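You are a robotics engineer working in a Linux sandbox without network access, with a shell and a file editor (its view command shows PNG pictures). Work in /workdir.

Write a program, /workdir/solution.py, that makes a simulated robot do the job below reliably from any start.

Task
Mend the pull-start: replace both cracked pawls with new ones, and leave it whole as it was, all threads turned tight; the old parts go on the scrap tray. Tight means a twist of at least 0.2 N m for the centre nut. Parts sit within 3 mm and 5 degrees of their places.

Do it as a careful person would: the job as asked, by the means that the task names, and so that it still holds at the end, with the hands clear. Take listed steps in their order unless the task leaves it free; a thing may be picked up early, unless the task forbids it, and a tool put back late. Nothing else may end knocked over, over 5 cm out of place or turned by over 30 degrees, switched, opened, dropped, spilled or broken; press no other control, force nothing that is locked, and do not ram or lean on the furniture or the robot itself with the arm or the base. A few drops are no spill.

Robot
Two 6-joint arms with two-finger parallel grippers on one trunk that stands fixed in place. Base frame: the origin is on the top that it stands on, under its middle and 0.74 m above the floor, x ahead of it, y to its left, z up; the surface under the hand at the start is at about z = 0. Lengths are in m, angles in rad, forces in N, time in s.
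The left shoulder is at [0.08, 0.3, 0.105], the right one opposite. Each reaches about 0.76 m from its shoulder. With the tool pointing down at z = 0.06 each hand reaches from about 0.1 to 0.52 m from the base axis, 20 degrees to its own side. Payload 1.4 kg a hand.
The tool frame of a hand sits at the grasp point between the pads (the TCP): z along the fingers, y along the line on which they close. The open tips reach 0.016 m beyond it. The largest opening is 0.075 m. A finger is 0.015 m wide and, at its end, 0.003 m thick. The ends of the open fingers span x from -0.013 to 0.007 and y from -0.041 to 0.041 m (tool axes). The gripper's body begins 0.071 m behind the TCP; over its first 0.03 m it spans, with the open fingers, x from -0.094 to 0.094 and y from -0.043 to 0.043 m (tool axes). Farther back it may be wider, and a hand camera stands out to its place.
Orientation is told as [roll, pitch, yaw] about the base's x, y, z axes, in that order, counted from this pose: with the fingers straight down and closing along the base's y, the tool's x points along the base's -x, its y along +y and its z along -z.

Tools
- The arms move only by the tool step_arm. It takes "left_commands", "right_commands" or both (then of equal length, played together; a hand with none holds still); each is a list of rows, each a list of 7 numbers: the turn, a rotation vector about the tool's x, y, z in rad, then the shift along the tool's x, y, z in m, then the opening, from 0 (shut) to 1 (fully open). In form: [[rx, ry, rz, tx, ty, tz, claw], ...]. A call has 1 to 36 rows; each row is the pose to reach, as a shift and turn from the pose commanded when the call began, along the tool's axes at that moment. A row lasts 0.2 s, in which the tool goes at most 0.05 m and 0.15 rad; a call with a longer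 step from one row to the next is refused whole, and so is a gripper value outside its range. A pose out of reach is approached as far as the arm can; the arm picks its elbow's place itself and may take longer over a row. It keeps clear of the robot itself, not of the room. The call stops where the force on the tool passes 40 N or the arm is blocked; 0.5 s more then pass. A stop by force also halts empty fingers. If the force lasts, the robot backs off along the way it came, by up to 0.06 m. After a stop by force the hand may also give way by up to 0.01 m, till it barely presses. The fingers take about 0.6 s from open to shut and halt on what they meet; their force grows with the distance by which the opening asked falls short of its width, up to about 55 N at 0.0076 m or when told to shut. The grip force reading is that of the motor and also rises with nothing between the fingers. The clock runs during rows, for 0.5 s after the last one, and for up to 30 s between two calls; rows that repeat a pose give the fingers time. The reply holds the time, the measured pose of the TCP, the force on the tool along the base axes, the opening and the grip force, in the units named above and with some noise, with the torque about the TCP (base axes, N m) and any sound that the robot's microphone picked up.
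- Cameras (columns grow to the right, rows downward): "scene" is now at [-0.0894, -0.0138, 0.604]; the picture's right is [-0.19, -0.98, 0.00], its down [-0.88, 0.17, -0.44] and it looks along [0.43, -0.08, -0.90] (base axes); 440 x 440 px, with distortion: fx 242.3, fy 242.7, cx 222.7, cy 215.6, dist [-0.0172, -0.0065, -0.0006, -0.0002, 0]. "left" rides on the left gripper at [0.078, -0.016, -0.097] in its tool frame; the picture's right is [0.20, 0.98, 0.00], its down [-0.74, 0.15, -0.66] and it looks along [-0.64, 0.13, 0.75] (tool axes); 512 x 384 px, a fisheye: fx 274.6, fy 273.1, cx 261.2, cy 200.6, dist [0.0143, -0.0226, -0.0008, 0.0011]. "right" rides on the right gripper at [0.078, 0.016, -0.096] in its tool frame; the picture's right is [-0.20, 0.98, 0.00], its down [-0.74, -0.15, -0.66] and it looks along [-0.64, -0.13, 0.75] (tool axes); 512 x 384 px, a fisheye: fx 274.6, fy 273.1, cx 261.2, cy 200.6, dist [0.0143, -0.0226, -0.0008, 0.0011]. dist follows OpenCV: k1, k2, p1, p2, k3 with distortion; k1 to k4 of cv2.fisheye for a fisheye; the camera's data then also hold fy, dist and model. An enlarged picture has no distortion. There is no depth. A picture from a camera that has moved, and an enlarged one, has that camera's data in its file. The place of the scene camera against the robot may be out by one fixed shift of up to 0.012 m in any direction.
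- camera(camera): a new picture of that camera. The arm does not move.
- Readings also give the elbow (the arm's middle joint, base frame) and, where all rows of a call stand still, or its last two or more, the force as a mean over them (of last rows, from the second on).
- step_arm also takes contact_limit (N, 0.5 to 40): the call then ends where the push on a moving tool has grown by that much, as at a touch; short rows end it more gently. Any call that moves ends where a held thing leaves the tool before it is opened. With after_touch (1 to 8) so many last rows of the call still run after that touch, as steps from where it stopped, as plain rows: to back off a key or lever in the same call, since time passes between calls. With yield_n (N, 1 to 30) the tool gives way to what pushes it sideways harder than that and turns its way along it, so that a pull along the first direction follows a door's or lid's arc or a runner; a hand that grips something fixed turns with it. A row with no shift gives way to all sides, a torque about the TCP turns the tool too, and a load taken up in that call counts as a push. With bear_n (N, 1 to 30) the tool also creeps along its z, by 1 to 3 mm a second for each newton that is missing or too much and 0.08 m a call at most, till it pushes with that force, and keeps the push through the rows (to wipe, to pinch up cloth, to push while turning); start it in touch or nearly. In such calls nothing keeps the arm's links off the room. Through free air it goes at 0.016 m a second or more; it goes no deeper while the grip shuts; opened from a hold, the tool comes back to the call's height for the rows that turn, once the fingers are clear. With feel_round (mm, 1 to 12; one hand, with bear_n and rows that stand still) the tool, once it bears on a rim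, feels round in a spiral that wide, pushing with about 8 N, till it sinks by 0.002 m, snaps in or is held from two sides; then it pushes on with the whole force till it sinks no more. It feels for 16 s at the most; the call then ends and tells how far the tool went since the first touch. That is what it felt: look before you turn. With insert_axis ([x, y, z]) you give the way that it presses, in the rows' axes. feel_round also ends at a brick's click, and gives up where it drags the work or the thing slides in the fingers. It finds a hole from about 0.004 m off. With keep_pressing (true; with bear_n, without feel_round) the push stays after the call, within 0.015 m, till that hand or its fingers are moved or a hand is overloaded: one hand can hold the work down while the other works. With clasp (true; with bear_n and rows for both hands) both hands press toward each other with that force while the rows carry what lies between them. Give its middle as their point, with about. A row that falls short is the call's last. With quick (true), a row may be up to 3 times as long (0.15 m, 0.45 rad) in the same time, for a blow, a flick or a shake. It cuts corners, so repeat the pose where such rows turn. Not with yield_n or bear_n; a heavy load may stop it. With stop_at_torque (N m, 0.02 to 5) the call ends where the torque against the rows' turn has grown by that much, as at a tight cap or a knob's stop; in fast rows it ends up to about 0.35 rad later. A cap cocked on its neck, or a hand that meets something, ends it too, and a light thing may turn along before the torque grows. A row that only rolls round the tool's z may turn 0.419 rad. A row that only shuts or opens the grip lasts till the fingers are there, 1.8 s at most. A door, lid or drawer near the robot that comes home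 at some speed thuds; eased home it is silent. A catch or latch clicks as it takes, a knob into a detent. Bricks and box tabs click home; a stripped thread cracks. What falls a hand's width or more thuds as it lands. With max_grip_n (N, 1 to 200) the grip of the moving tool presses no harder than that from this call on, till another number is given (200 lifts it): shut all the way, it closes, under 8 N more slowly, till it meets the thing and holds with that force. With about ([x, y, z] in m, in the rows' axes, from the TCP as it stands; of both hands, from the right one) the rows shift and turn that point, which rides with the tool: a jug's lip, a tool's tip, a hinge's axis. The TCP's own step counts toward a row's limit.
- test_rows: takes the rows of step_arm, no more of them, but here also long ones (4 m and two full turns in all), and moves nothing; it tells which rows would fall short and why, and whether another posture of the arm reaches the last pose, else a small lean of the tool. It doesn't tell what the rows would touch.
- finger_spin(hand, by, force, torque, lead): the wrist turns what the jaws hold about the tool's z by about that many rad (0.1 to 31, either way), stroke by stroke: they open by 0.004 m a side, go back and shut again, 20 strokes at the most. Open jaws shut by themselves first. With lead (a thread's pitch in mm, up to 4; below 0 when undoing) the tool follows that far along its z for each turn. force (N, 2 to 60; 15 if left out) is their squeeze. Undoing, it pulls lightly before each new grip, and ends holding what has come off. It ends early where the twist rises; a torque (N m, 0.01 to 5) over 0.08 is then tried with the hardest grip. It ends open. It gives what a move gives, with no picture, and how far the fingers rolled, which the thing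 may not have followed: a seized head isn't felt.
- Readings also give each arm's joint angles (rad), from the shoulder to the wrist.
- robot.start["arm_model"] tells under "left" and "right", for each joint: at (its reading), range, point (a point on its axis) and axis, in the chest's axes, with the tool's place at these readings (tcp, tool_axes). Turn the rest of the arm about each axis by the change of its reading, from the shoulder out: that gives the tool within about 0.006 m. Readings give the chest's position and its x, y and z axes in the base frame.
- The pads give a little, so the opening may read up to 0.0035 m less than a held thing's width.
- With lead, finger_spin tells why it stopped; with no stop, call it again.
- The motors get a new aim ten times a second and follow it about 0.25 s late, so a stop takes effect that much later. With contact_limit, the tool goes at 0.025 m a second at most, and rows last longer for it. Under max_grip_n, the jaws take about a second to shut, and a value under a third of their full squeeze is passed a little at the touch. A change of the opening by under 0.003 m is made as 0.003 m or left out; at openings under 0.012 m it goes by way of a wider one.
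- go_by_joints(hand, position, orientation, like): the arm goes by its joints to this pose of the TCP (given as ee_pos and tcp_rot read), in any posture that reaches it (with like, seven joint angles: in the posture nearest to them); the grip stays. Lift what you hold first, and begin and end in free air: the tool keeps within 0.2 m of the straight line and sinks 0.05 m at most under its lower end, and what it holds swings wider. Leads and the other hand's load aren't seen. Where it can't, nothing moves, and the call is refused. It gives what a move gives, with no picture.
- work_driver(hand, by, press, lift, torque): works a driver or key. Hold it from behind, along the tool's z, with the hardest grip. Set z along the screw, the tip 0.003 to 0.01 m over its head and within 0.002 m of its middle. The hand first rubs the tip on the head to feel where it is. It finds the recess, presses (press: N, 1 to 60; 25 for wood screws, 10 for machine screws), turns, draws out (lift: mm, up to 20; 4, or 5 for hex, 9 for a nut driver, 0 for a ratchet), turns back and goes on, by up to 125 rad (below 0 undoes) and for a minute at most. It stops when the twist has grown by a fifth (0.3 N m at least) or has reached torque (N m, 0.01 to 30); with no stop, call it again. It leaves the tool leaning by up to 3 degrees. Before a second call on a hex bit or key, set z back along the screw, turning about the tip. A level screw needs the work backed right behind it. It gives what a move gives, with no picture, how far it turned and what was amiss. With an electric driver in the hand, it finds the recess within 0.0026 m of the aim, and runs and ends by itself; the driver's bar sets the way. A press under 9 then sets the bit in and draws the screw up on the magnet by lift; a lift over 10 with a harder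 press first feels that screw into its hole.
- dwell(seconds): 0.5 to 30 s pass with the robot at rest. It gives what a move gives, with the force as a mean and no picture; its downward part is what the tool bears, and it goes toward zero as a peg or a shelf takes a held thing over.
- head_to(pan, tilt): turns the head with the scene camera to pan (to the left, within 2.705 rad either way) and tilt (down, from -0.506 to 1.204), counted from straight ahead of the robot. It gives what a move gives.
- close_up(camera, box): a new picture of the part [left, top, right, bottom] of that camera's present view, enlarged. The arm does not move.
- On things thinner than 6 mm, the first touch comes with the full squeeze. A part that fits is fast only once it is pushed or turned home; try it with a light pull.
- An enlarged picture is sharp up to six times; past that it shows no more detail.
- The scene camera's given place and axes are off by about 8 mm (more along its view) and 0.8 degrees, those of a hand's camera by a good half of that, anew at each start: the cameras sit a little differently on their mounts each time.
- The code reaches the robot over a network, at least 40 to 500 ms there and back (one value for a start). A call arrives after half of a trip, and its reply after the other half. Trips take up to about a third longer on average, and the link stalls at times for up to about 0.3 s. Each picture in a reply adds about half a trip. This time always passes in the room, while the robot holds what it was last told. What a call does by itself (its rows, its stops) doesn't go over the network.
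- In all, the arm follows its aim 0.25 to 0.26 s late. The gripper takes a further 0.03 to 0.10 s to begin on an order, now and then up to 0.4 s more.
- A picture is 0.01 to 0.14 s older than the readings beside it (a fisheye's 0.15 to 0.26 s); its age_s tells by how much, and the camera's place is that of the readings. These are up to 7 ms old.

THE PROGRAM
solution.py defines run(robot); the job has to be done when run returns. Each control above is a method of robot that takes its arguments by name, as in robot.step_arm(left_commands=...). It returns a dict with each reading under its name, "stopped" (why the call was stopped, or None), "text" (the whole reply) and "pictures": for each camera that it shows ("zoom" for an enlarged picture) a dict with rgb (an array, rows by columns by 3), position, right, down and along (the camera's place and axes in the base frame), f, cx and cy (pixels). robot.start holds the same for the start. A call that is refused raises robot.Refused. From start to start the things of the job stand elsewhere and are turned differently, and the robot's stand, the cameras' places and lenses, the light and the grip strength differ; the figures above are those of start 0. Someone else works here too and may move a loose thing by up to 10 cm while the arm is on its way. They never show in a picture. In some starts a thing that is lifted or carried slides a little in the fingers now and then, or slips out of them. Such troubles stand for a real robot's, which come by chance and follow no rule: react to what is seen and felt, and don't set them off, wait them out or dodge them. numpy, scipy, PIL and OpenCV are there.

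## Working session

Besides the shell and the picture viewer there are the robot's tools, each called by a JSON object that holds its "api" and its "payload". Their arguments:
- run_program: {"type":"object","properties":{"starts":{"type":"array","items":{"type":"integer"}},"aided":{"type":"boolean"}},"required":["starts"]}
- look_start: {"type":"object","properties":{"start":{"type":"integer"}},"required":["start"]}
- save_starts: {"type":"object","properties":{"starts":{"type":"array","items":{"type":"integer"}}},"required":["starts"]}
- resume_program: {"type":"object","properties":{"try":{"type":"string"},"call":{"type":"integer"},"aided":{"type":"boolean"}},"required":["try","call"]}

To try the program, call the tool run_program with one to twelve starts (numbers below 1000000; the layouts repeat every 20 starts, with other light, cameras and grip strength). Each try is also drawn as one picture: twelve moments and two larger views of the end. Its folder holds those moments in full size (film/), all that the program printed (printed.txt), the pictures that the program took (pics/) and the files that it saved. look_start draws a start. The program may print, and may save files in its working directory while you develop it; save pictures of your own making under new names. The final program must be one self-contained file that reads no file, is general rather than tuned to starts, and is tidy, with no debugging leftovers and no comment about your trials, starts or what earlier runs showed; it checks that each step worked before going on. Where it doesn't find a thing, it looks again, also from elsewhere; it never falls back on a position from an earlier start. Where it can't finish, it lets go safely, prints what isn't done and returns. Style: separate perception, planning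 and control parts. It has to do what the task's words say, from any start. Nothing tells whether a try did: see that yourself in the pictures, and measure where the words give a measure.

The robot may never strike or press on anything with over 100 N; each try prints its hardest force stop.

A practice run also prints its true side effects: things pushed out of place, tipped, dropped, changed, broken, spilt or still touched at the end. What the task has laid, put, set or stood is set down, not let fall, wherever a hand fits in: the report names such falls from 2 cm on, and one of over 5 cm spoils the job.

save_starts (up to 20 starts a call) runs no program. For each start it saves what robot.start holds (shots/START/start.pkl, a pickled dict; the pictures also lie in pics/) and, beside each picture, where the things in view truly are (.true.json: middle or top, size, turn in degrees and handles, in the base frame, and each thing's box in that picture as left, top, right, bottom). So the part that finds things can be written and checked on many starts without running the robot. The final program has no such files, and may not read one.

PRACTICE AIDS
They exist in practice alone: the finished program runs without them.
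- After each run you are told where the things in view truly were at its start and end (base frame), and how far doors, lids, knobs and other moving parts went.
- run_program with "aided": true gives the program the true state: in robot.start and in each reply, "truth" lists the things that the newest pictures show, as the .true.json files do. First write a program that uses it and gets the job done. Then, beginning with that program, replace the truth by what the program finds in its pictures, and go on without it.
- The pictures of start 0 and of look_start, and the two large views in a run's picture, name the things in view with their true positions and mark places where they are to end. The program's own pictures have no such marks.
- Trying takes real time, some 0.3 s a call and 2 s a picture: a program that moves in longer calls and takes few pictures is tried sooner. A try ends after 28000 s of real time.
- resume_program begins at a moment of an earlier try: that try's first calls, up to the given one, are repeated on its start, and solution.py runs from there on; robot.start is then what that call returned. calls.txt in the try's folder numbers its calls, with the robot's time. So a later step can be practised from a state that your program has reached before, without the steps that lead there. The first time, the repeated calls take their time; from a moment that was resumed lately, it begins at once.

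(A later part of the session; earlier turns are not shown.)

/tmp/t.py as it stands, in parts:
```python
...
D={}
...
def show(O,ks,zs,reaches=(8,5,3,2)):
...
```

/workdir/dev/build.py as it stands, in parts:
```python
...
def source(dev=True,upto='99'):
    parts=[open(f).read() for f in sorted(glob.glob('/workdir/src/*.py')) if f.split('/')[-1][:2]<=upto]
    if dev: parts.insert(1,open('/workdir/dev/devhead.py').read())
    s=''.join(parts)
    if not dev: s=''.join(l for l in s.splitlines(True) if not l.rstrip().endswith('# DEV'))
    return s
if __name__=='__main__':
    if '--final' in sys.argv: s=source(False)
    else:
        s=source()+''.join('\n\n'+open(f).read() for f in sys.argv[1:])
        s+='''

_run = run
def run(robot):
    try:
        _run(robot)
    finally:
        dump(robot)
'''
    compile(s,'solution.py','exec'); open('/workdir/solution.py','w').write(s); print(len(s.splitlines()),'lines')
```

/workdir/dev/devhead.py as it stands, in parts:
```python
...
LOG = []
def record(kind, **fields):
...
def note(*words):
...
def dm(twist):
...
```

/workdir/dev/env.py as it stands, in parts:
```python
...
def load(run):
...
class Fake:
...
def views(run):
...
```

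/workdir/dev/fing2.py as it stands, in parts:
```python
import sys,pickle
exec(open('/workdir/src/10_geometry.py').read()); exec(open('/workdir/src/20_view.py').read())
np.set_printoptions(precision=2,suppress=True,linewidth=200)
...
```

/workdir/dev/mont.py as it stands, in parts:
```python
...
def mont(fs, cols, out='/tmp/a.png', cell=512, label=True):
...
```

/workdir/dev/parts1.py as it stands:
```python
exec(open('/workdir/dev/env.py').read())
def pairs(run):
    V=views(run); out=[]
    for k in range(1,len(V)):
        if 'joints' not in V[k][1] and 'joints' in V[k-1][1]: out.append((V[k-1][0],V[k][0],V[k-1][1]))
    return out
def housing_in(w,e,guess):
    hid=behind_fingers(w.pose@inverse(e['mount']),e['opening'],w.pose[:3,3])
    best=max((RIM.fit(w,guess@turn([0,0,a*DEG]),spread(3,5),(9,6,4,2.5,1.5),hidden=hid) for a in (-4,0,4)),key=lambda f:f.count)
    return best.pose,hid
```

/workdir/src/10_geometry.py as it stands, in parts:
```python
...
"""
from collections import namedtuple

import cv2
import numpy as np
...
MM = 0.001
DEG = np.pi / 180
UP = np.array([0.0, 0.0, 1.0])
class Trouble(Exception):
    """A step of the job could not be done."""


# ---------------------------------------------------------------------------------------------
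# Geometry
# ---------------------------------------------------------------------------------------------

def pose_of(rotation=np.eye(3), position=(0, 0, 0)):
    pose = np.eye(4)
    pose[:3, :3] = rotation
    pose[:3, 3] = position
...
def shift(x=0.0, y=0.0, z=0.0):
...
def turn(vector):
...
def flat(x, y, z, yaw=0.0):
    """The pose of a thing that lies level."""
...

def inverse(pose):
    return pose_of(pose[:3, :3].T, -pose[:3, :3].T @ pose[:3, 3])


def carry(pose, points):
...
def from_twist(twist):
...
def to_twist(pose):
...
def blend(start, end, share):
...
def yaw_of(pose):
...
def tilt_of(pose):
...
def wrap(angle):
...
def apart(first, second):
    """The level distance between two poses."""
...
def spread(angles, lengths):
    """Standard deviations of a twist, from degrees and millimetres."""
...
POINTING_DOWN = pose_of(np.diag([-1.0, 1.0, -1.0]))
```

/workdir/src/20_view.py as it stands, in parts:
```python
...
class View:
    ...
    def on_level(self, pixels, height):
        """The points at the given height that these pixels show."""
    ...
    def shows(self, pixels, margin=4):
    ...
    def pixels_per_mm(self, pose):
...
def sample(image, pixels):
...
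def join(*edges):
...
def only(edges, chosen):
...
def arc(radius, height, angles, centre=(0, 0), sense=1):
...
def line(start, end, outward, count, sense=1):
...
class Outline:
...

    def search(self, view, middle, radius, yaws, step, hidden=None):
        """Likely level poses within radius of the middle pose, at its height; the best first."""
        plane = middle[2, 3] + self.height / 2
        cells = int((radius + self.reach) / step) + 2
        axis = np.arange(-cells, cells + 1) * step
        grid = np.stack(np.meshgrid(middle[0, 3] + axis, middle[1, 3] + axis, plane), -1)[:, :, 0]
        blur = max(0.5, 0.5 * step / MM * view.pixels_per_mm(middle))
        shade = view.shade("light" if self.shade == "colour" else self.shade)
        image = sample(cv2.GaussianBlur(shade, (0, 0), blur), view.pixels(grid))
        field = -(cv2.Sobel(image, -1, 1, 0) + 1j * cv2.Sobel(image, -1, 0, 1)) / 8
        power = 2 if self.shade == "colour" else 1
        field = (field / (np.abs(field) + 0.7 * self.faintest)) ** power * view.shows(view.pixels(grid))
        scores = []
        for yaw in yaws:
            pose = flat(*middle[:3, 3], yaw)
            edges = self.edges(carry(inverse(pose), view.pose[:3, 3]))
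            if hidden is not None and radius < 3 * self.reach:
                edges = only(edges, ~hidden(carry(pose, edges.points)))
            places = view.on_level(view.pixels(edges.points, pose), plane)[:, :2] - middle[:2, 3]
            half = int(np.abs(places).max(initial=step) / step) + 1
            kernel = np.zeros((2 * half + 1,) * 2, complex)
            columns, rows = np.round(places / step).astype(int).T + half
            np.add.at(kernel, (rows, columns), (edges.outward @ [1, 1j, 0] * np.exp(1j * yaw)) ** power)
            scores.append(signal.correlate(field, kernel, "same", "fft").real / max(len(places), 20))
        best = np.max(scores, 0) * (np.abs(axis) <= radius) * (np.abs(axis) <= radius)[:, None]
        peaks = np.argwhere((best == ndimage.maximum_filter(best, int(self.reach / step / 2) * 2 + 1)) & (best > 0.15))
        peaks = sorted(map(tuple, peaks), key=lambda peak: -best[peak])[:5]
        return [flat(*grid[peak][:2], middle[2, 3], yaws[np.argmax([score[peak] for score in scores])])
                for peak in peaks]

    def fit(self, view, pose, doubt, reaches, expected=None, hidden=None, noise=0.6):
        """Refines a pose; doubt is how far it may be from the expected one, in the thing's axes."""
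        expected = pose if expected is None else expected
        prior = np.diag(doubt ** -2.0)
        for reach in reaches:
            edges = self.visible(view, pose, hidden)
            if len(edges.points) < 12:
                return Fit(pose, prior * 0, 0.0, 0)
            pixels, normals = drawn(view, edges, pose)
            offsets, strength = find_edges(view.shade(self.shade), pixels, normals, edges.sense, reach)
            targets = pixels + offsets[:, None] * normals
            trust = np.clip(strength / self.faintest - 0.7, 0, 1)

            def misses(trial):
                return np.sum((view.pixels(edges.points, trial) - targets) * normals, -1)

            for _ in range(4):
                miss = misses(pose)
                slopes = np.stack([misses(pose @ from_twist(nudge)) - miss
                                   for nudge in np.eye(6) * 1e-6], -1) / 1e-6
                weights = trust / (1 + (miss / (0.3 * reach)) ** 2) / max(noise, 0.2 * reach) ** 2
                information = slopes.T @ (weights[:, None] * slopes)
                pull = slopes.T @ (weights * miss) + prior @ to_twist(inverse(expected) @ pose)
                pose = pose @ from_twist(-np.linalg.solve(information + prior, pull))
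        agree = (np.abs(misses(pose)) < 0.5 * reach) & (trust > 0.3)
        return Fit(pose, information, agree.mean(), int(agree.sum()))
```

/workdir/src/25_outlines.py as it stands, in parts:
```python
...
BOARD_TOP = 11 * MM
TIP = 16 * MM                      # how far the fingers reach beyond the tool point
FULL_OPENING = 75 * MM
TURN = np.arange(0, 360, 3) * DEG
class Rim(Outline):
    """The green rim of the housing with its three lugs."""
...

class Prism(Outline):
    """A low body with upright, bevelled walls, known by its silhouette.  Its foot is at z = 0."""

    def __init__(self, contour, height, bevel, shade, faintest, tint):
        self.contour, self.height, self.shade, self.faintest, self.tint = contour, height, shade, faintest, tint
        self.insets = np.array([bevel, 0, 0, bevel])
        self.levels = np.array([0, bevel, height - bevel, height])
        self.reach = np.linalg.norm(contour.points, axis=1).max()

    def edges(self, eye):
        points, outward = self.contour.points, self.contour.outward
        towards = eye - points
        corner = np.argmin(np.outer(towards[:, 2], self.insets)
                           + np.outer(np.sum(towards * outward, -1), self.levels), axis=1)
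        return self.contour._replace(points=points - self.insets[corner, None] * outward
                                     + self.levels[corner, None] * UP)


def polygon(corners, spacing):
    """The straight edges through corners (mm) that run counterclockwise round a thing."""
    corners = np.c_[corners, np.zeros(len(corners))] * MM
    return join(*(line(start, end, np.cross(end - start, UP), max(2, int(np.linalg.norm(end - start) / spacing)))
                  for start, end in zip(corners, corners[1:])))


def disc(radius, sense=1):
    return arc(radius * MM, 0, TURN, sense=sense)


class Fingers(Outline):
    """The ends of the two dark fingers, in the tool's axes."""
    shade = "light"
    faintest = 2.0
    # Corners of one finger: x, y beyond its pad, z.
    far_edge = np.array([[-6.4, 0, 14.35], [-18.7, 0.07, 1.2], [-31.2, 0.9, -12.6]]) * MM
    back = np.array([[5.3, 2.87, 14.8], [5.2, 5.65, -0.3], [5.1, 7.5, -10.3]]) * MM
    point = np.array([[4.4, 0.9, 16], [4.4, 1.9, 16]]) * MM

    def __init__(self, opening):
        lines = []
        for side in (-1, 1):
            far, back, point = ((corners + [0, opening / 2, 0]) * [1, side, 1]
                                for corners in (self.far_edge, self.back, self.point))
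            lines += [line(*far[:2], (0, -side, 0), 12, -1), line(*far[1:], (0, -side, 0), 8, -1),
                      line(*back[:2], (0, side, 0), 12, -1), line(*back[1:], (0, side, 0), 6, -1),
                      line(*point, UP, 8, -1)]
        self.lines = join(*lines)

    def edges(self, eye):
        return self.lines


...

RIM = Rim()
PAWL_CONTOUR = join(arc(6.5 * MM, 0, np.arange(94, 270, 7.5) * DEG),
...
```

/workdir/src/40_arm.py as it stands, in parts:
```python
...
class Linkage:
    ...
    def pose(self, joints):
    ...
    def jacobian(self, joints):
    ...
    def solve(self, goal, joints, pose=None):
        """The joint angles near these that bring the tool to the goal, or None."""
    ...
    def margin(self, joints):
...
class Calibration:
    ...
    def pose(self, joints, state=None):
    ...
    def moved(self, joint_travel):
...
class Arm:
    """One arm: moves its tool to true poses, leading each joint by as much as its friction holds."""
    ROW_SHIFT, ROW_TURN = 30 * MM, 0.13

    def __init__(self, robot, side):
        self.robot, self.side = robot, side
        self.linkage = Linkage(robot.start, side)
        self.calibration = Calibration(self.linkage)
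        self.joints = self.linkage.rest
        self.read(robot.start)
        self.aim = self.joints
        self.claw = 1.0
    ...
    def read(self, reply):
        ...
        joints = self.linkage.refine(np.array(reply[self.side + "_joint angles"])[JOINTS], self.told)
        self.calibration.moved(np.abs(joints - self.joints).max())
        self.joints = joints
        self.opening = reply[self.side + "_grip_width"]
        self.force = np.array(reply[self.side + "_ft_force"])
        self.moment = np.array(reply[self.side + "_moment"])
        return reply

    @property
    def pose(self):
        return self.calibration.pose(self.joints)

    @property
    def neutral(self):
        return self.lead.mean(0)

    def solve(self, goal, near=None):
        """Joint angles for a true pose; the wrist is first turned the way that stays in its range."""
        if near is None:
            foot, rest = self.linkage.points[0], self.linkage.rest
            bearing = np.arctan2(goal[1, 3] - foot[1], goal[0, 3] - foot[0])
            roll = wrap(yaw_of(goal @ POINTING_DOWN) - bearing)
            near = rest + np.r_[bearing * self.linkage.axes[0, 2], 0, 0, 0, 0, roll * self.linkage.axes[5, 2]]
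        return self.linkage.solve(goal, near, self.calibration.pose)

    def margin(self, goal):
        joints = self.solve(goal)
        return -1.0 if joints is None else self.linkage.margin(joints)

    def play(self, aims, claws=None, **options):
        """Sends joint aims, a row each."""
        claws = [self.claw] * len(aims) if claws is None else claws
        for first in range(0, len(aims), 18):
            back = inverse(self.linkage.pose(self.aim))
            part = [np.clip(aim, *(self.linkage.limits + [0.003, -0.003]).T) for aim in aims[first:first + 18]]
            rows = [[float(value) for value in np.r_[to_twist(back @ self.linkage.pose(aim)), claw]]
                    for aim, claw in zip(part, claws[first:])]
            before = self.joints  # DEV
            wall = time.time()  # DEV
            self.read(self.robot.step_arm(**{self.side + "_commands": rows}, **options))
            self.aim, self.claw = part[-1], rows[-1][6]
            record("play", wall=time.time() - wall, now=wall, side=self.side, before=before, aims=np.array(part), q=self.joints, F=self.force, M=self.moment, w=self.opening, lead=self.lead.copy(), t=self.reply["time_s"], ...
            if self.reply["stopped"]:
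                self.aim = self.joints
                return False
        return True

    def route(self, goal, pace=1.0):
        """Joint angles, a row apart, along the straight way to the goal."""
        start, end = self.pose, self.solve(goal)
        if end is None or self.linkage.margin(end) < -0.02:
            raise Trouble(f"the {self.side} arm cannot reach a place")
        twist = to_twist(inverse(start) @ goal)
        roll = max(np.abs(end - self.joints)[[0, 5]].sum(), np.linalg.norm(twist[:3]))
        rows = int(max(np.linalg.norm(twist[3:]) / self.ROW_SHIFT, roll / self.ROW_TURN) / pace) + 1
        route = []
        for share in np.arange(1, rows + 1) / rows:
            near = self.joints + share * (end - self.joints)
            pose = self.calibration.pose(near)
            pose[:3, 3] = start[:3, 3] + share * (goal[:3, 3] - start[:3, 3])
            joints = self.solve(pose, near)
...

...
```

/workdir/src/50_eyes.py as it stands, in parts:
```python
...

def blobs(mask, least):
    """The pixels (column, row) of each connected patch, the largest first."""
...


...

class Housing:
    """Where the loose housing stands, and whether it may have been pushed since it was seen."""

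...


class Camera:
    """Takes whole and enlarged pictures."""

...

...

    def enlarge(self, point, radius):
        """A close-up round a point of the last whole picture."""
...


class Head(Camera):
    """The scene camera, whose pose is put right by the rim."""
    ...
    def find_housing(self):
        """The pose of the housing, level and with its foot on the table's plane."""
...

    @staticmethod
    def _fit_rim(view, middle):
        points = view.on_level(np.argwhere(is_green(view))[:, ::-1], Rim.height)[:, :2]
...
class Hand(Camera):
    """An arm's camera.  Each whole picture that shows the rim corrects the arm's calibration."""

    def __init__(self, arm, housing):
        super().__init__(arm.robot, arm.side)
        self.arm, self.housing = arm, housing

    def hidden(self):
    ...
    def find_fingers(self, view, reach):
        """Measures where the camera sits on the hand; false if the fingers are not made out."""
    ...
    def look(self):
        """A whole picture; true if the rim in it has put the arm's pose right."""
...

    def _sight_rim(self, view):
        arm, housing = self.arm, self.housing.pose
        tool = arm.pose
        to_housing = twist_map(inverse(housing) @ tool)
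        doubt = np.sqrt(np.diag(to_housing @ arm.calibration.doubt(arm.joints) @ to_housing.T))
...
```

View /tmp/a.png

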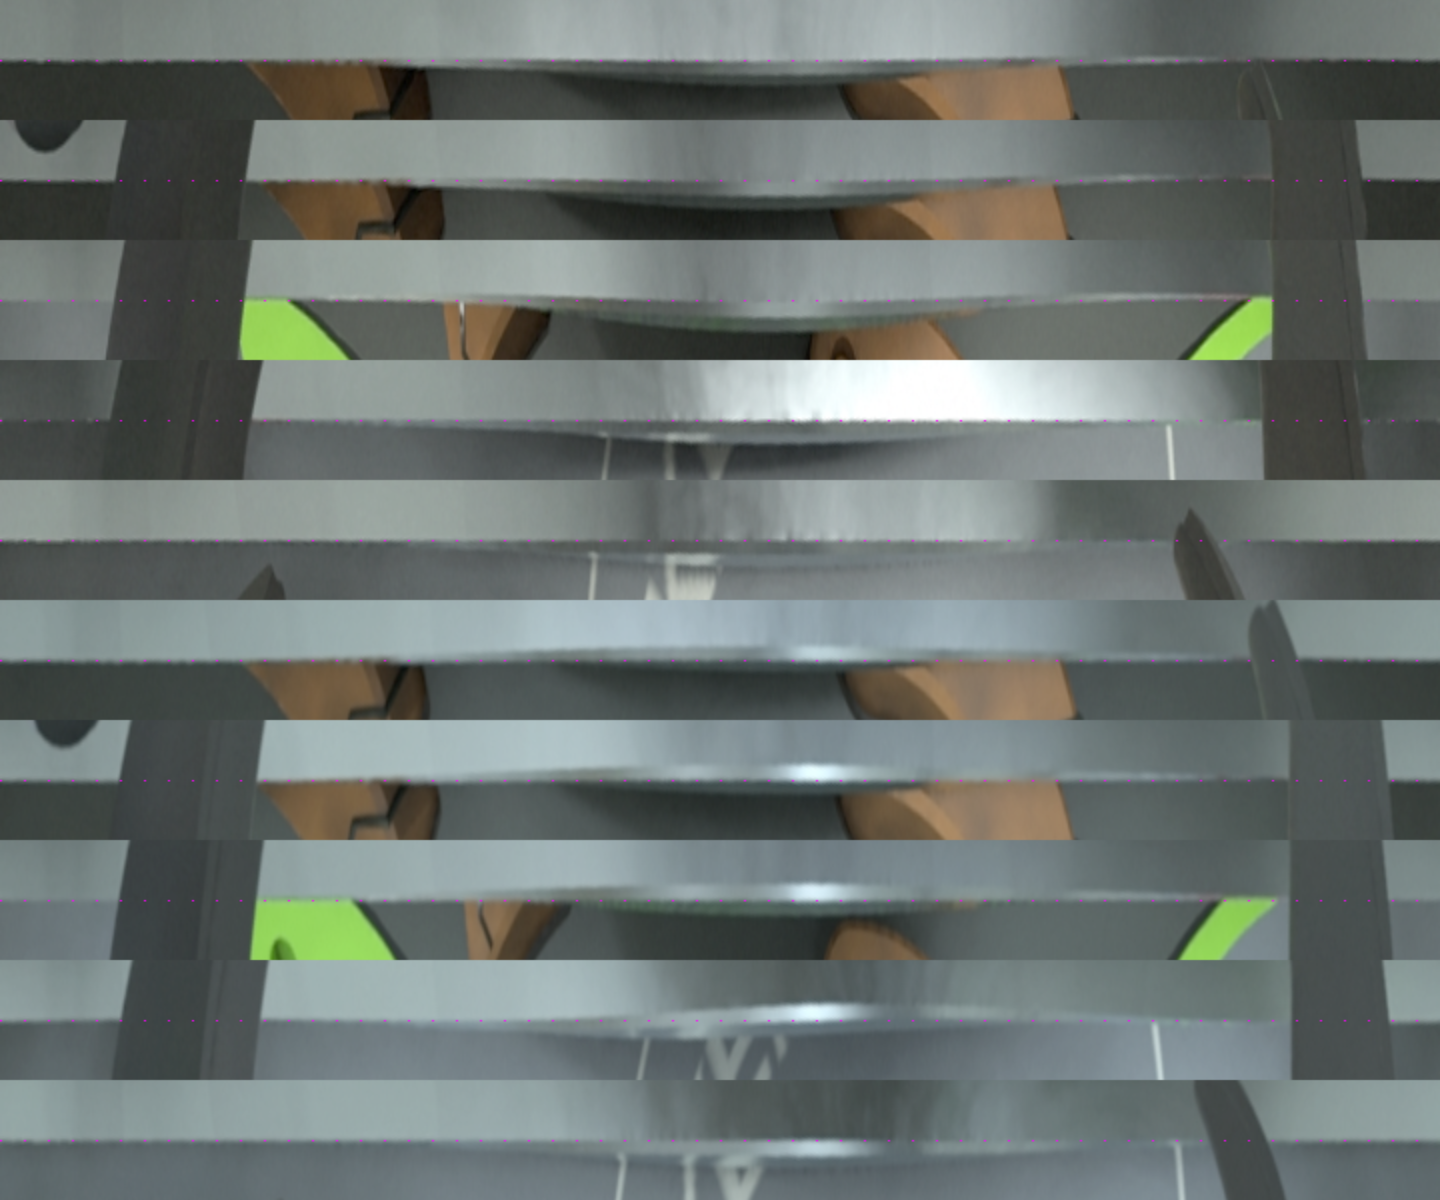

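```bash
cd /workdir; cat > /tmp/t2.py <<'E'
src=open('/tmp/t.py').read().split('HZ=0.004')[0]; exec(src)
HZ=0.004
for R,f0,b in ((13.8,4,.6),(13.9,4,.6),(13.9,4,.8),(13.8,3.5,.8)):
    O=Prism(disc(R),14*MM,b*MM,'brass',2.,None); O.levels[:2]+=f0*MM
    print('nut',R,f0,b); show(O,(1,2,3),(None,None,.011),(10,7,5,5))
# hover views with the nut seated
for run in D:
    V=views(run)
    for w,e in V[4:9]:
        if 'joints' not in e: continue
        H,hid=housing_in(w,e,D[run][4][3]); tool=w.pose@inverse(e['mount']); g=flat(*H[:2,3],0.072,yaw_of(tool@POINTING_DOWN))
        O=Prism(disc(13.85),14*MM,.7*MM,'brass',2.,None); O.levels[:2]+=4*MM
        f=O.fit(w,g,spread([1,1,0.1],3),(5,3,2),hidden=hid); print(round(tool[2,3],3),dm(to_twist(inverse(g)@f.pose)),f.support)
E
python3 /tmp/t2.py; python3 - <<'E'
exec(open('/workdir/dev/env.py').read())
import json
ims=[]
for s in (0,2,7,8,12,15):
    st=pickle.load(open(f'/workdir/shots/{s}/start.pkl','rb')); ims.append(st['pictures']['right']['rgb'])
mont(ims,3,cell=512)
E
ls runs/003_start1/pics runs/004_start1/pics runs/002_start1/pics
```

```text
nut 13.8 4 0.6
   1:[-0.   0.5 -0.5 -0.3  2.9]0.86 2:[ 0.3 -0.3 -0.3 -0.2  2.6]0.97 3:[-0.   0.7 -0.4 -0.6  3.4]1.00
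   1:[-1.4  0.2 -1.3 -0.5  1.8]0.93 2:[-1.2 -0.6 -0.9 -0.4  1.5]1.00 3:[ 0.1  0.5 -0.9 -0.2  3.2]1.00
nut 13.9 4 0.6
   1:[-0.1  0.4  0.  -0.2  2.3]0.89 2:[ 0.3 -0.4  0.2 -0.1  2. ]0.98 3:[-0.   0.6  0.1 -0.5  2.5]1.00
   1:[-1.1 -0.1 -0.6 -0.3  1. ]0.93 2:[-1.  -0.7 -0.4 -0.2  0.8]1.00 3:[ 0.1  0.3 -0.4 -0.   2.4]1.00
nut 13.9 4 0.8
   1:[ 0.1 -0.4 -0.2 -0.3  2.7]0.88 2:[ 0.4 -1.2  0.  -0.1  2.4]0.97 3:[ 0.2 -0.4  0.  -0.5  2.9]1.00
   1:[-0.8 -0.8 -0.8 -0.4  1.4]0.92 2:[-0.6 -1.4 -0.6 -0.3  1.2]1.00 3:[ 0.4 -0.5 -0.5 -0.   2.8]1.00
nut 13.8 3.5 0.8
   1:[-0.   0.6 -0.4 -0.3  3. ]0.86 2:[ 0.2 -0.1 -0.2 -0.1  2.7]0.98 3:[-0.1  1.  -0.4 -0.6  3.5]1.00
   1:[-1.5  0.4 -1.2 -0.5  2. ]0.93 2:[-1.3 -0.4 -0.8 -0.4  1.6]1.00 3:[-0.   0.7 -0.9 -0.2  3.4]1.00
0.113 [-0.3  0.9  0.  -1.9 -0.5  3.1] 1.0
0.108 [-0.5  0.9 -0.  -2.4 -0.4  3.7] 0.9083333333333333
0.108 [-0.5  0.9 -0.  -2.5 -0.5  3.9] 0.9416666666666667
0.09 [-0.4 -0.7 -0.  -1.6 -0.6  2.4] 0.95
0.091 [-0.2 -0.9 -0.  -1.9 -0.6  3.6] 0.9666666666666667
0.112 [ 0.7 -0.2  0.  -2.3 -0.6  3.7] 0.95
0.11 [-0.6  0.5 -0.  -2.4 -0.7  3.6] 0.9833333333333333
0.108 [-0.7  0.1  0.  -2.5 -0.8  4. ] 0.9583333333333334
0.09 [-0.5 -0.2  0.  -2.1 -0.7  2.7] 0.9416666666666667
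0.091 [-0.3 -0.5  0.  -2.  -0.7  3.3] 0.9333333333333333
runs/002_start1/pics:
000_left.json
000_left.png
000_right.json
000_right.png
000_scene.json
000_scene.png

runs/003_start1/pics:
000_left.json
000_left.png
000_right.json
000_right.png
000_scene.json
000_scene.png
001_zoom.json
001_zoom.png
002_zoom.json
002_zoom.png
003_zoom.json
003_zoom.png
004_zoom.json
004_zoom.png
005_zoom.json
005_zoom.png
006_zoom.json
006_zoom.png
007_zoom.json
007_zoom.png
008_zoom.json
008_zoom.png
009_zoom.json
009_zoom.png
012_scene.json
012_scene.png

runs/004_start1/pics:
000_left.json
000_left.png
000_right.json
000_right.png
000_scene.json
000_scene.png
003_left.json
003_left.png
006_left.json
006_left.png
007_zoom.json
007_zoom.png
008_zoom.json
008_zoom.png
009_scene.json
009_scene.png
```

View /tmp/a.png

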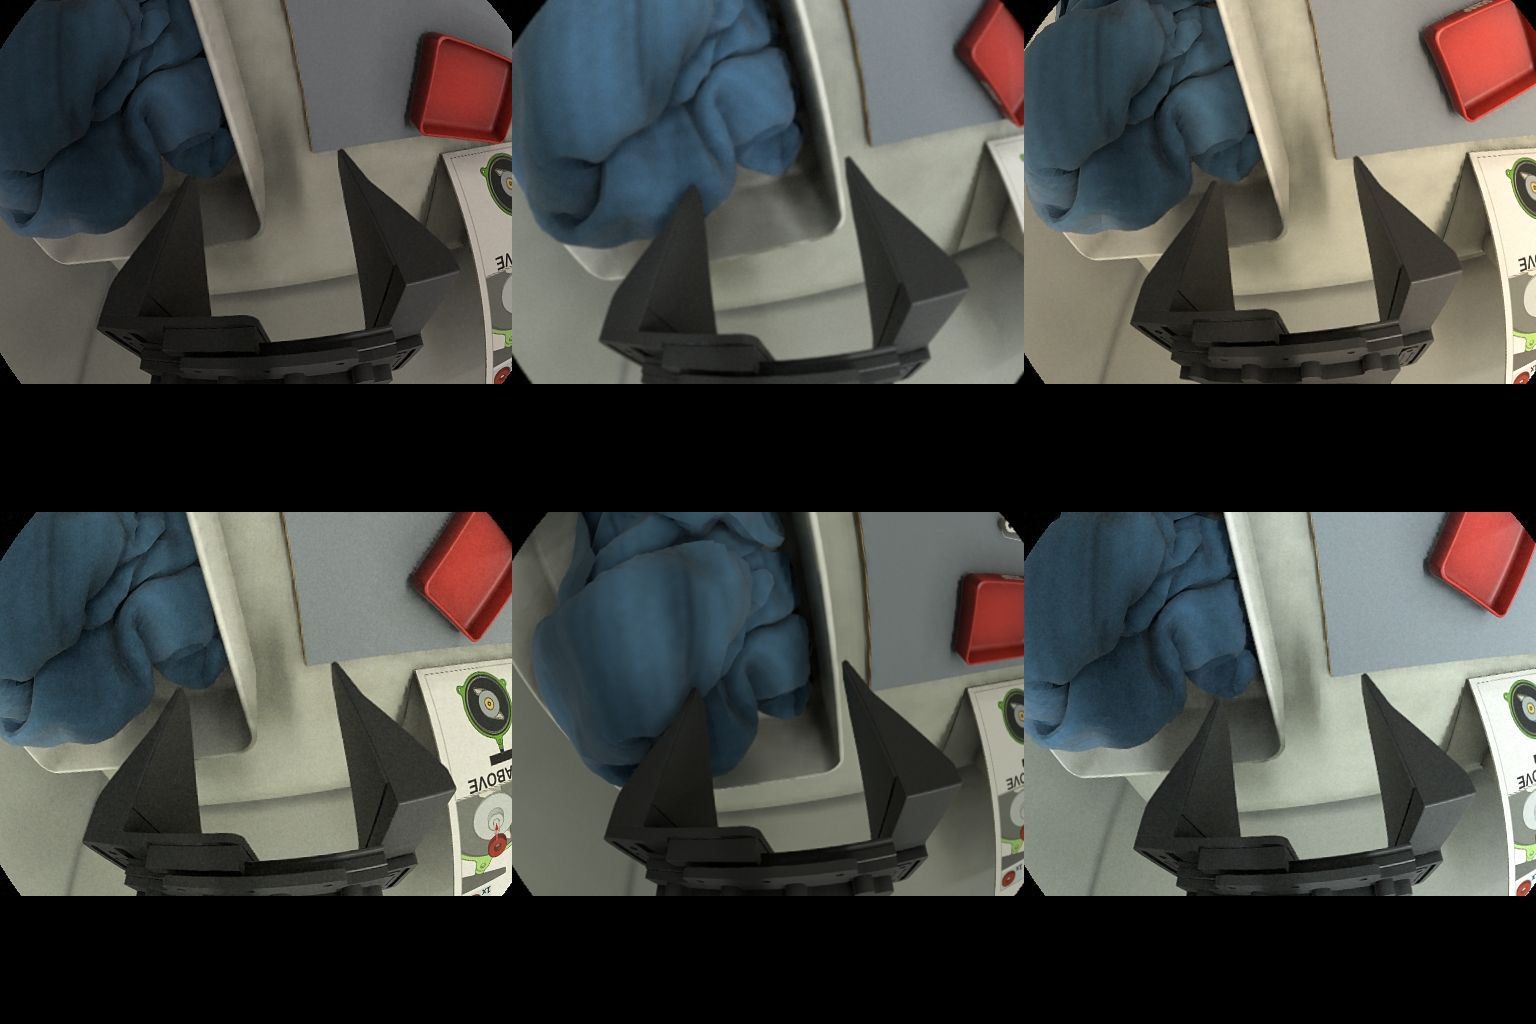

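```bash
cd /workdir; grep -rhi "short\|reach" runs/*/printed.txt runs/*/calls.txt | cut -c1-260 | head -8; head -5 runs/007_start3/calls.txt | cut -c1-200; python3 - <<'E'
exec(open('/workdir/dev/env.py').read())
for r in ('005_start1','005_start2','005_start3','006_start1','007_start2'):
    L=load(r); L=L['log'] if isinstance(L,dict) and 'log' in L else L
    seen=set()
    for e in (L if isinstance(L,list) else []):
        t=e.get('text','') if isinstance(e,dict) and e.get('kind')!='note' else ''
        for l in t.split('\n'):
            if l and not l.startswith(('left_','right_','chest','head','time','left j')): seen.add(l[:200])
    print(r,list(seen)[:4])
st=pickle.load(open('/workdir/shots/2/start.pkl','rb')); R=Arm(Fake(st),'right')
t=time.time()
for k in range(20): R.margin(flat(0.25,-0.1,0.05,k*0.1)@POINTING_DOWN)
print((time.time()-t)/20)
for x,y,z,lean in ((0.28,-0.3,0.2,0),(0.28,-0.3,0.2,-30),(0.28,-0.3,0.2,30),(0.25,-0.3,0.22,20),(0.25,-0.3,0.22,-20),(0.4,-0.28,0.2,-25),(0.22,-0.3,0.2,-10)):
    g=flat(x,y,z)@POINTING_DOWN@turn([0,lean*DEG,0]); print(x,y,z,lean,R.solve(g),R.margin(g),g[:3,2])
E
```

```text
1 0.1 s camera
2 0.2 s close_up
3 2.9 s step_arm
4 2.9 s camera
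5 3.1 s close_up
005_start1 []
005_start2 []
005_start3 []
006_start1 []
007_start2 []
0.0025388717651367186
0.28 -0.3 0.2 0 [-0.   -0.    1.5   1.62  1.57 -0.  ] -0.08104501498563033 [ 0.  0. -1.]
0.28 -0.3 0.2 -30 [-0.   -0.47  1.9   1.15  1.57 -0.  ] 0.3851800363935869 [ 0.5   0.   -0.87]
0.28 -0.3 0.2 30 [-0.    0.41  1.21  2.03  1.57 -0.  ] -0.49714095523835033 [-0.5   0.   -0.87]
0.25 -0.3 0.22 20 [-0.    0.18  1.34  1.96  1.57 -0.  ] -0.42206574494720983 [-0.34  0.   -0.94]
0.25 -0.3 0.22 -20 [-0.   -0.38  1.72  1.42  1.57 -0.  ] 0.11225206553186573 [ 0.34  0.   -0.94]
0.4 -0.28 0.2 -25 [0.06 0.05 1.46 1.15 1.6  0.06] 0.38274036294225144 [ 0.42  0.   -0.91]
0.22 -0.3 0.2 -10 [-0.   -0.36  1.78  1.52  1.57 -0.  ] 0.011259476948161318 [ 0.17  0.   -0.98]
```

```bash
cd /workdir; python3 - <<'E'
s=open('src/10_geometry.py').read()
s=s.replace('''def inverse(pose):''','''def raised(pose, height):
    return shift(z=height) @ pose


def levelled(pose, point):
    """The pose with its tilt taken out, turning about a point of the thing."""
    return flat(*carry(pose, point), yaw_of(pose)) @ shift(*-np.asarray(point))


def inverse(pose):''')
s=s.replace('''    """A step of the job could not be done."""
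''','''    """A step of the job could not be done."""


class Lost(Trouble):
    """A thing is not where it was last seen."""

    def __init__(self, thing):
        super().__init__("a thing is not to be seen")
        self.thing = thing
''')
open('src/10_geometry.py','w').write(s)

s=open('src/20_view.py').read()
a=s.index('    def search(self'); b=s.index('    def fit(self, view')
s=s[:a]+s[b:]
s=s.replace('''    def fit(self, view, pose, doubt, reaches, expected=None, hidden=None, noise=0.6):
        """Refines a pose; doubt is how far it may be from the expected one, in the thing's axes."""
        expected = pose if expected is None else expected
        prior = np.diag(doubt ** -2.0)
''','''    def fit(self, view, pose, doubt, reaches, expected=None, hidden=None, noise=0.6):
        """Refines a pose; doubt is how far it may be from the expected one, in the thing's axes."""
        expected = pose if expected is None else expected
        prior = np.diag(doubt ** -2.0)
''')
open('src/20_view.py','w').write(s)

s=open('src/25_outlines.py').read()
a=s.index('class Prism'); b=s.index('class Fingers')
s=s[:a]+s[b:]
s=s[:s.index('RIM = Rim()')]
s+='''class Prism(Outline):
    """A low body with upright, bevelled walls, known by its silhouette and its tint.

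    Sizes are given in millimetres.  The silhouette repeats after a turn of period.
    """

    def __init__(self, contour, foot, top, bevel, period, shade, tint, roughness=0.4):
        self.contour, self.period, self.shade, self.tint = contour, period, shade, tint
        self.insets = np.array([bevel, 0, 0, bevel]) * MM
        self.levels = np.array([foot, foot + bevel, top - bevel, top]) * MM
        self.roughness = roughness
        self.radius = np.linalg.norm(contour.points, axis=1).max()
        self.middle = UP * self.levels.mean()

    def edges(self, eye):
        points, outward = self.contour.points, self.contour.outward
        towards = eye - points
        corner = np.argmin(np.outer(towards[:, 2], self.insets)
                           + np.outer(np.sum(towards * outward, -1), self.levels), axis=1)
        return self.contour._replace(points=points - self.insets[corner, None] * outward
                                     + self.levels[corner, None] * UP)

    def search(self, view, near, radius, hidden=None):
        """Likely level poses within radius of a pose and at its height, the best first."""
        step = max(0.7 * MM, radius / 100)
        plane = near[2, 3] + self.middle[2]
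        cells = int((radius + self.radius) / step) + 2
        axis = np.arange(-cells, cells + 1) * step
        grid = np.stack(np.meshgrid(near[0, 3] + axis, near[1, 3] + axis, plane), -1)[:, :, 0]
        power = 2 if self.shade == "colour" else 1
        field = self._slopes(view, grid, step) ** power
        turns = np.arange(-self.period / 2, self.period / 2, 10 * DEG) if self.period else [0]
        poses = [flat(*near[:3, 3], yaw_of(near) + angle) for angle in turns]
        scores = [signal.correlate(field, self._stencil(view, pose, step, power, hidden), "same", "fft").real
                  for pose in poses]
        inside = np.abs(axis) <= radius
        best = np.max(scores, 0) * inside * inside[:, None]
        highest = ndimage.maximum_filter(best, int(self.radius / step / 2) * 2 + 1)
        peaks = sorted(map(tuple, np.argwhere((best == highest) & (best > 0.15))), key=lambda peak: -best[peak])
        return [shift(axis[column], axis[row]) @ poses[np.argmax([score[row, column] for score in scores])]
                for row, column in peaks[:5]]

    def _slopes(self, view, grid, step):
        """The way in which the shade falls over a level grid, as complex numbers of up to unit size."""
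        pixels = view.pixels(grid)
        blur = max(0.5, 0.5 * step / MM * view.pixels_per_mm(shift(*grid.mean((0, 1)))))
        shade = view.shade("light" if self.shade == "colour" else self.shade)
        image = sample(cv2.GaussianBlur(shade, (0, 0), blur), pixels)
        field = -(cv2.Sobel(image, -1, 1, 0) + 1j * cv2.Sobel(image, -1, 0, 1)) / 8
        return field / (np.abs(field) + 0.7 * self.faintest) * view.shows(pixels)

    def _stencil(self, view, pose, step, power, hidden):
        """The silhouette's outward directions, laid out on such a grid."""
        edges = self.edges(carry(inverse(pose), view.pose[:3, 3]))
        if hidden is not None:
            edges = only(edges, ~hidden(carry(pose, edges.points)))
        places = view.on_level(view.pixels(edges.points, pose), pose[2, 3] + self.middle[2]) - pose[:3, 3]
        half = int(np.abs(places[:, :2]).max(initial=step) / step) + 1
        stencil = np.zeros((2 * half + 1,) * 2, complex)
        columns, rows = np.round(places[:, :2] / step).astype(int).T + half
        np.add.at(stencil, (rows, columns), (edges.outward @ pose[:2, :3].T @ [1, 1j]) ** power)
        return stencil / max(len(places), 20)

    def match(self, view, pose, doubt, expected=None, hidden=None, first_reach=1.6):
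        """A fit whose support is nil unless enough of the thing shows and its tint is right."""
        reaches = np.maximum(np.geomspace(first_reach, self.roughness, 5) * view.pixels_per_mm(pose),
                             np.linspace(3, 1.5, 5))
        fit = self.fit(view, pose, doubt, reaches, expected, hidden)
        face = carry(fit.pose, 0.7 * self.contour.points + UP * self.levels[-1])
        face = face[view.shows(view.pixels(face)) & (True if hidden is None else ~hidden(face))]
        if fit.count < 0.25 * len(self.contour.points) or len(face) < 5:
            return fit._replace(support=0.0)
        r, g, b = np.median(sample(view.rgb, view.pixels(face)[None])[0], 0) + 1
        record("tint", shade=self.shade, rgb=(r, g, b), support=fit.support)  # DEV
        return fit if self.tint(g / r, b / r) else fit._replace(support=0.0)


def polygon(corners, spacing):
    """The straight edges through corners that run counterclockwise round a thing, in millimetres."""
    corners = np.c_[corners, np.zeros(len(corners))] * MM
    return join(*(line(start, end, np.cross(end - start, UP),
                       max(2, int(np.linalg.norm(end - start) / MM / spacing)))
                  for start, end in zip(corners, corners[1:])))


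def disc(radius, sense=1):
    return arc(radius * MM, 0, TURN, sense=sense)


RIM = Rim()
PAWL_HOLE = np.array([-14 * MM, 0, 0])
PAWL_CONTOUR = join(arc(6.5 * MM, 0, np.arange(94, 270, 7.5) * DEG, PAWL_HOLE[:2]),
                    polygon([(-14, -6.5), (18.5, -6.5), (20.5, -3.5), (12.5, 6.5), (-14, 6.5)], 0.9))
TRAY_CONTOUR = polygon([(-55, -45), (55, -45), (60, -40), (60, 40), (55, 45), (-55, 45), (-60, 40),
                        (-60, -40), (-55, -45)], 3)

# A kind of thing: its outline, its width between the pads, the point that the fingertips go to,
# and the (radius, top) of a hub that stands out of it.
Kind = namedtuple("Kind", "name outline width grip hub", defaults=(None, None, None))
NEW_PAWL = Kind("new pawl", Prism(PAWL_CONTOUR, 0, 12, 0.8, 360 * DEG, "light", lambda g, b: g > 0.85 and b > 0.65),
                13 * MM, np.array([0, 0, 4]) * MM)
OLD_PAWL = Kind("cracked pawl", Prism(PAWL_CONTOUR, 0, 12, 0.8, 360 * DEG, "brown",
                                      lambda g, b: 0.5 < g < 0.9 and b < 0.65, 0.6),
                13 * MM, np.array([0, 0, 4]) * MM)
RETAINER = Kind("retainer", Prism(disc(32, 0), 2.2, 2.2, 0, 0, "colour", lambda g, b: g > 0.8 and b > 0.65, 0.6),
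                24 * MM, np.array([0, 0, 4.5]) * MM, (12 * MM, 12 * MM))
WASHER = Kind("washer", Prism(disc(14), 0.5, 7.5, 0.8, 0, "red", lambda g, b: g < 0.6),
              28 * MM, np.array([0, 0, 1.5]) * MM)
NUT = Kind("nut", Prism(disc(14), 5, 15, 0.6, 0, "brass", lambda g, b: g > 0.62 and b < 0.7 * g, 0.8),
           28 * MM, np.array([0, 0, 3.5]) * MM)
TRAY = Kind("scrap tray", Prism(TRAY_CONTOUR, 0, 26, 0.5, 180 * DEG, "red", lambda g, b: g < 0.6, 2.0))
'''
open('src/25_outlines.py','w').write(s)
E
cat > src/30_bench.py <<'E'


# ---------------------------------------------------------------------------------------------
# Perception: what is known about the bench
# ---------------------------------------------------------------------------------------------

REEL_TOP, PIN_TOP, STUD_TOP = 41 * MM, 52 * MM, 82 * MM
TRAY_FLOOR = 2 * MM
PITCH = 1.25 * MM
# Where the parts sit, in the housing's axes.
PAWL_SEATS = [turn(UP * angle) @ flat(25 * MM, 0, REEL_TOP, 75 * DEG) @ shift(*-PAWL_HOLE)
              for angle in (np.pi, 0)]
RETAINER_SEAT, WASHER_SEAT, NUT_SEAT = (shift(z=height * MM) for height in (53, 65, 72))
THREAD_START = shift(z=79.5 * MM)


class Housing:
    """Where the loose housing stands, and whether it may have been pushed since it was seen."""

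    def __init__(self, pose):
        self.pose, self.touched = pose, False


class Thing:
    """A loose thing.  It lies on the bench or rides on a carrier: the housing, the tray or an arm."""

    def __init__(self, kind, local, carrier=None):
        self.kind, self.local, self.carrier = kind, local, carrier

    @property
    def pose(self):
        return self.local if self.carrier is None else self.carrier.pose @ self.local

    def settle(self, pose, carrier):
        self.local, self.carrier = pose if carrier is None else inverse(carrier.pose) @ pose, carrier

    def underside(self):
        """Points all over its foot, in its own axes."""
        contour = self.kind.outline.contour.points[::4]
        return np.vstack([contour * share for share in (1, 0.65, 0.3)])


def box(low_x, high_x, half_width):
    return np.array([(low_x, -half_width, 0), (high_x, -half_width, 0), (high_x, half_width, 0),
                     (low_x, half_width, 0)])


def hand_points(opening):
    """Points on the underside of the fingers and of the hand's body, in the tool's axes."""
    rise, share, side = np.meshgrid(np.arange(0, 0.07, 0.004), np.linspace(0, 1, 7), (-1, 1))
    x = 5 * MM - share * (11.5 * MM + np.minimum(0.95 * rise, 0.05))
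    thickness = np.maximum(3 * MM + 0.19 * rise, 0.42 * rise - 2 * MM) * (1 - 0.5 * share)
    fingers = [np.stack([x, side * (opening / 2 + depth), TIP - rise], -1) for depth in (0, thickness)]
    body = np.stack(np.meshgrid(np.linspace(-0.094, 0.094, 20), np.linspace(-0.043, 0.043, 9), -0.071), -1)
    return np.vstack([points.reshape(-1, 3) for points in fingers + [body]])


class Terrain:
    """The height of whatever stands on the table, as a map."""
    CELL, CORNER, SHAPE = 2 * MM, np.array([-0.2, -0.7]), (700, 500)

    def __init__(self, solids, margin):
        self.heights = np.zeros(self.SHAPE, np.float32)
        for corners, top, hollow in sorted(solids, key=lambda solid: solid[1]):
            cells = [self._cells(corners)]
            if hollow:
                cv2.polylines(self.heights, cells, True, float(top), 2)
            else:
                cv2.fillPoly(self.heights, cells, float(top))
        size = 2 * round(margin / self.CELL) + 1
        self.heights = cv2.dilate(self.heights, cv2.getStructuringElement(cv2.MORPH_ELLIPSE, (size, size)))

    def _cells(self, points):
        return np.round((points[:, :2] - self.CORNER) / self.CELL).astype(np.int32)

    def under(self, points):
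        columns, rows = np.clip(self._cells(points), 0, np.array(self.SHAPE[::-1]) - 1).T
        return self.heights[rows, columns]

    def clearance(self, points):
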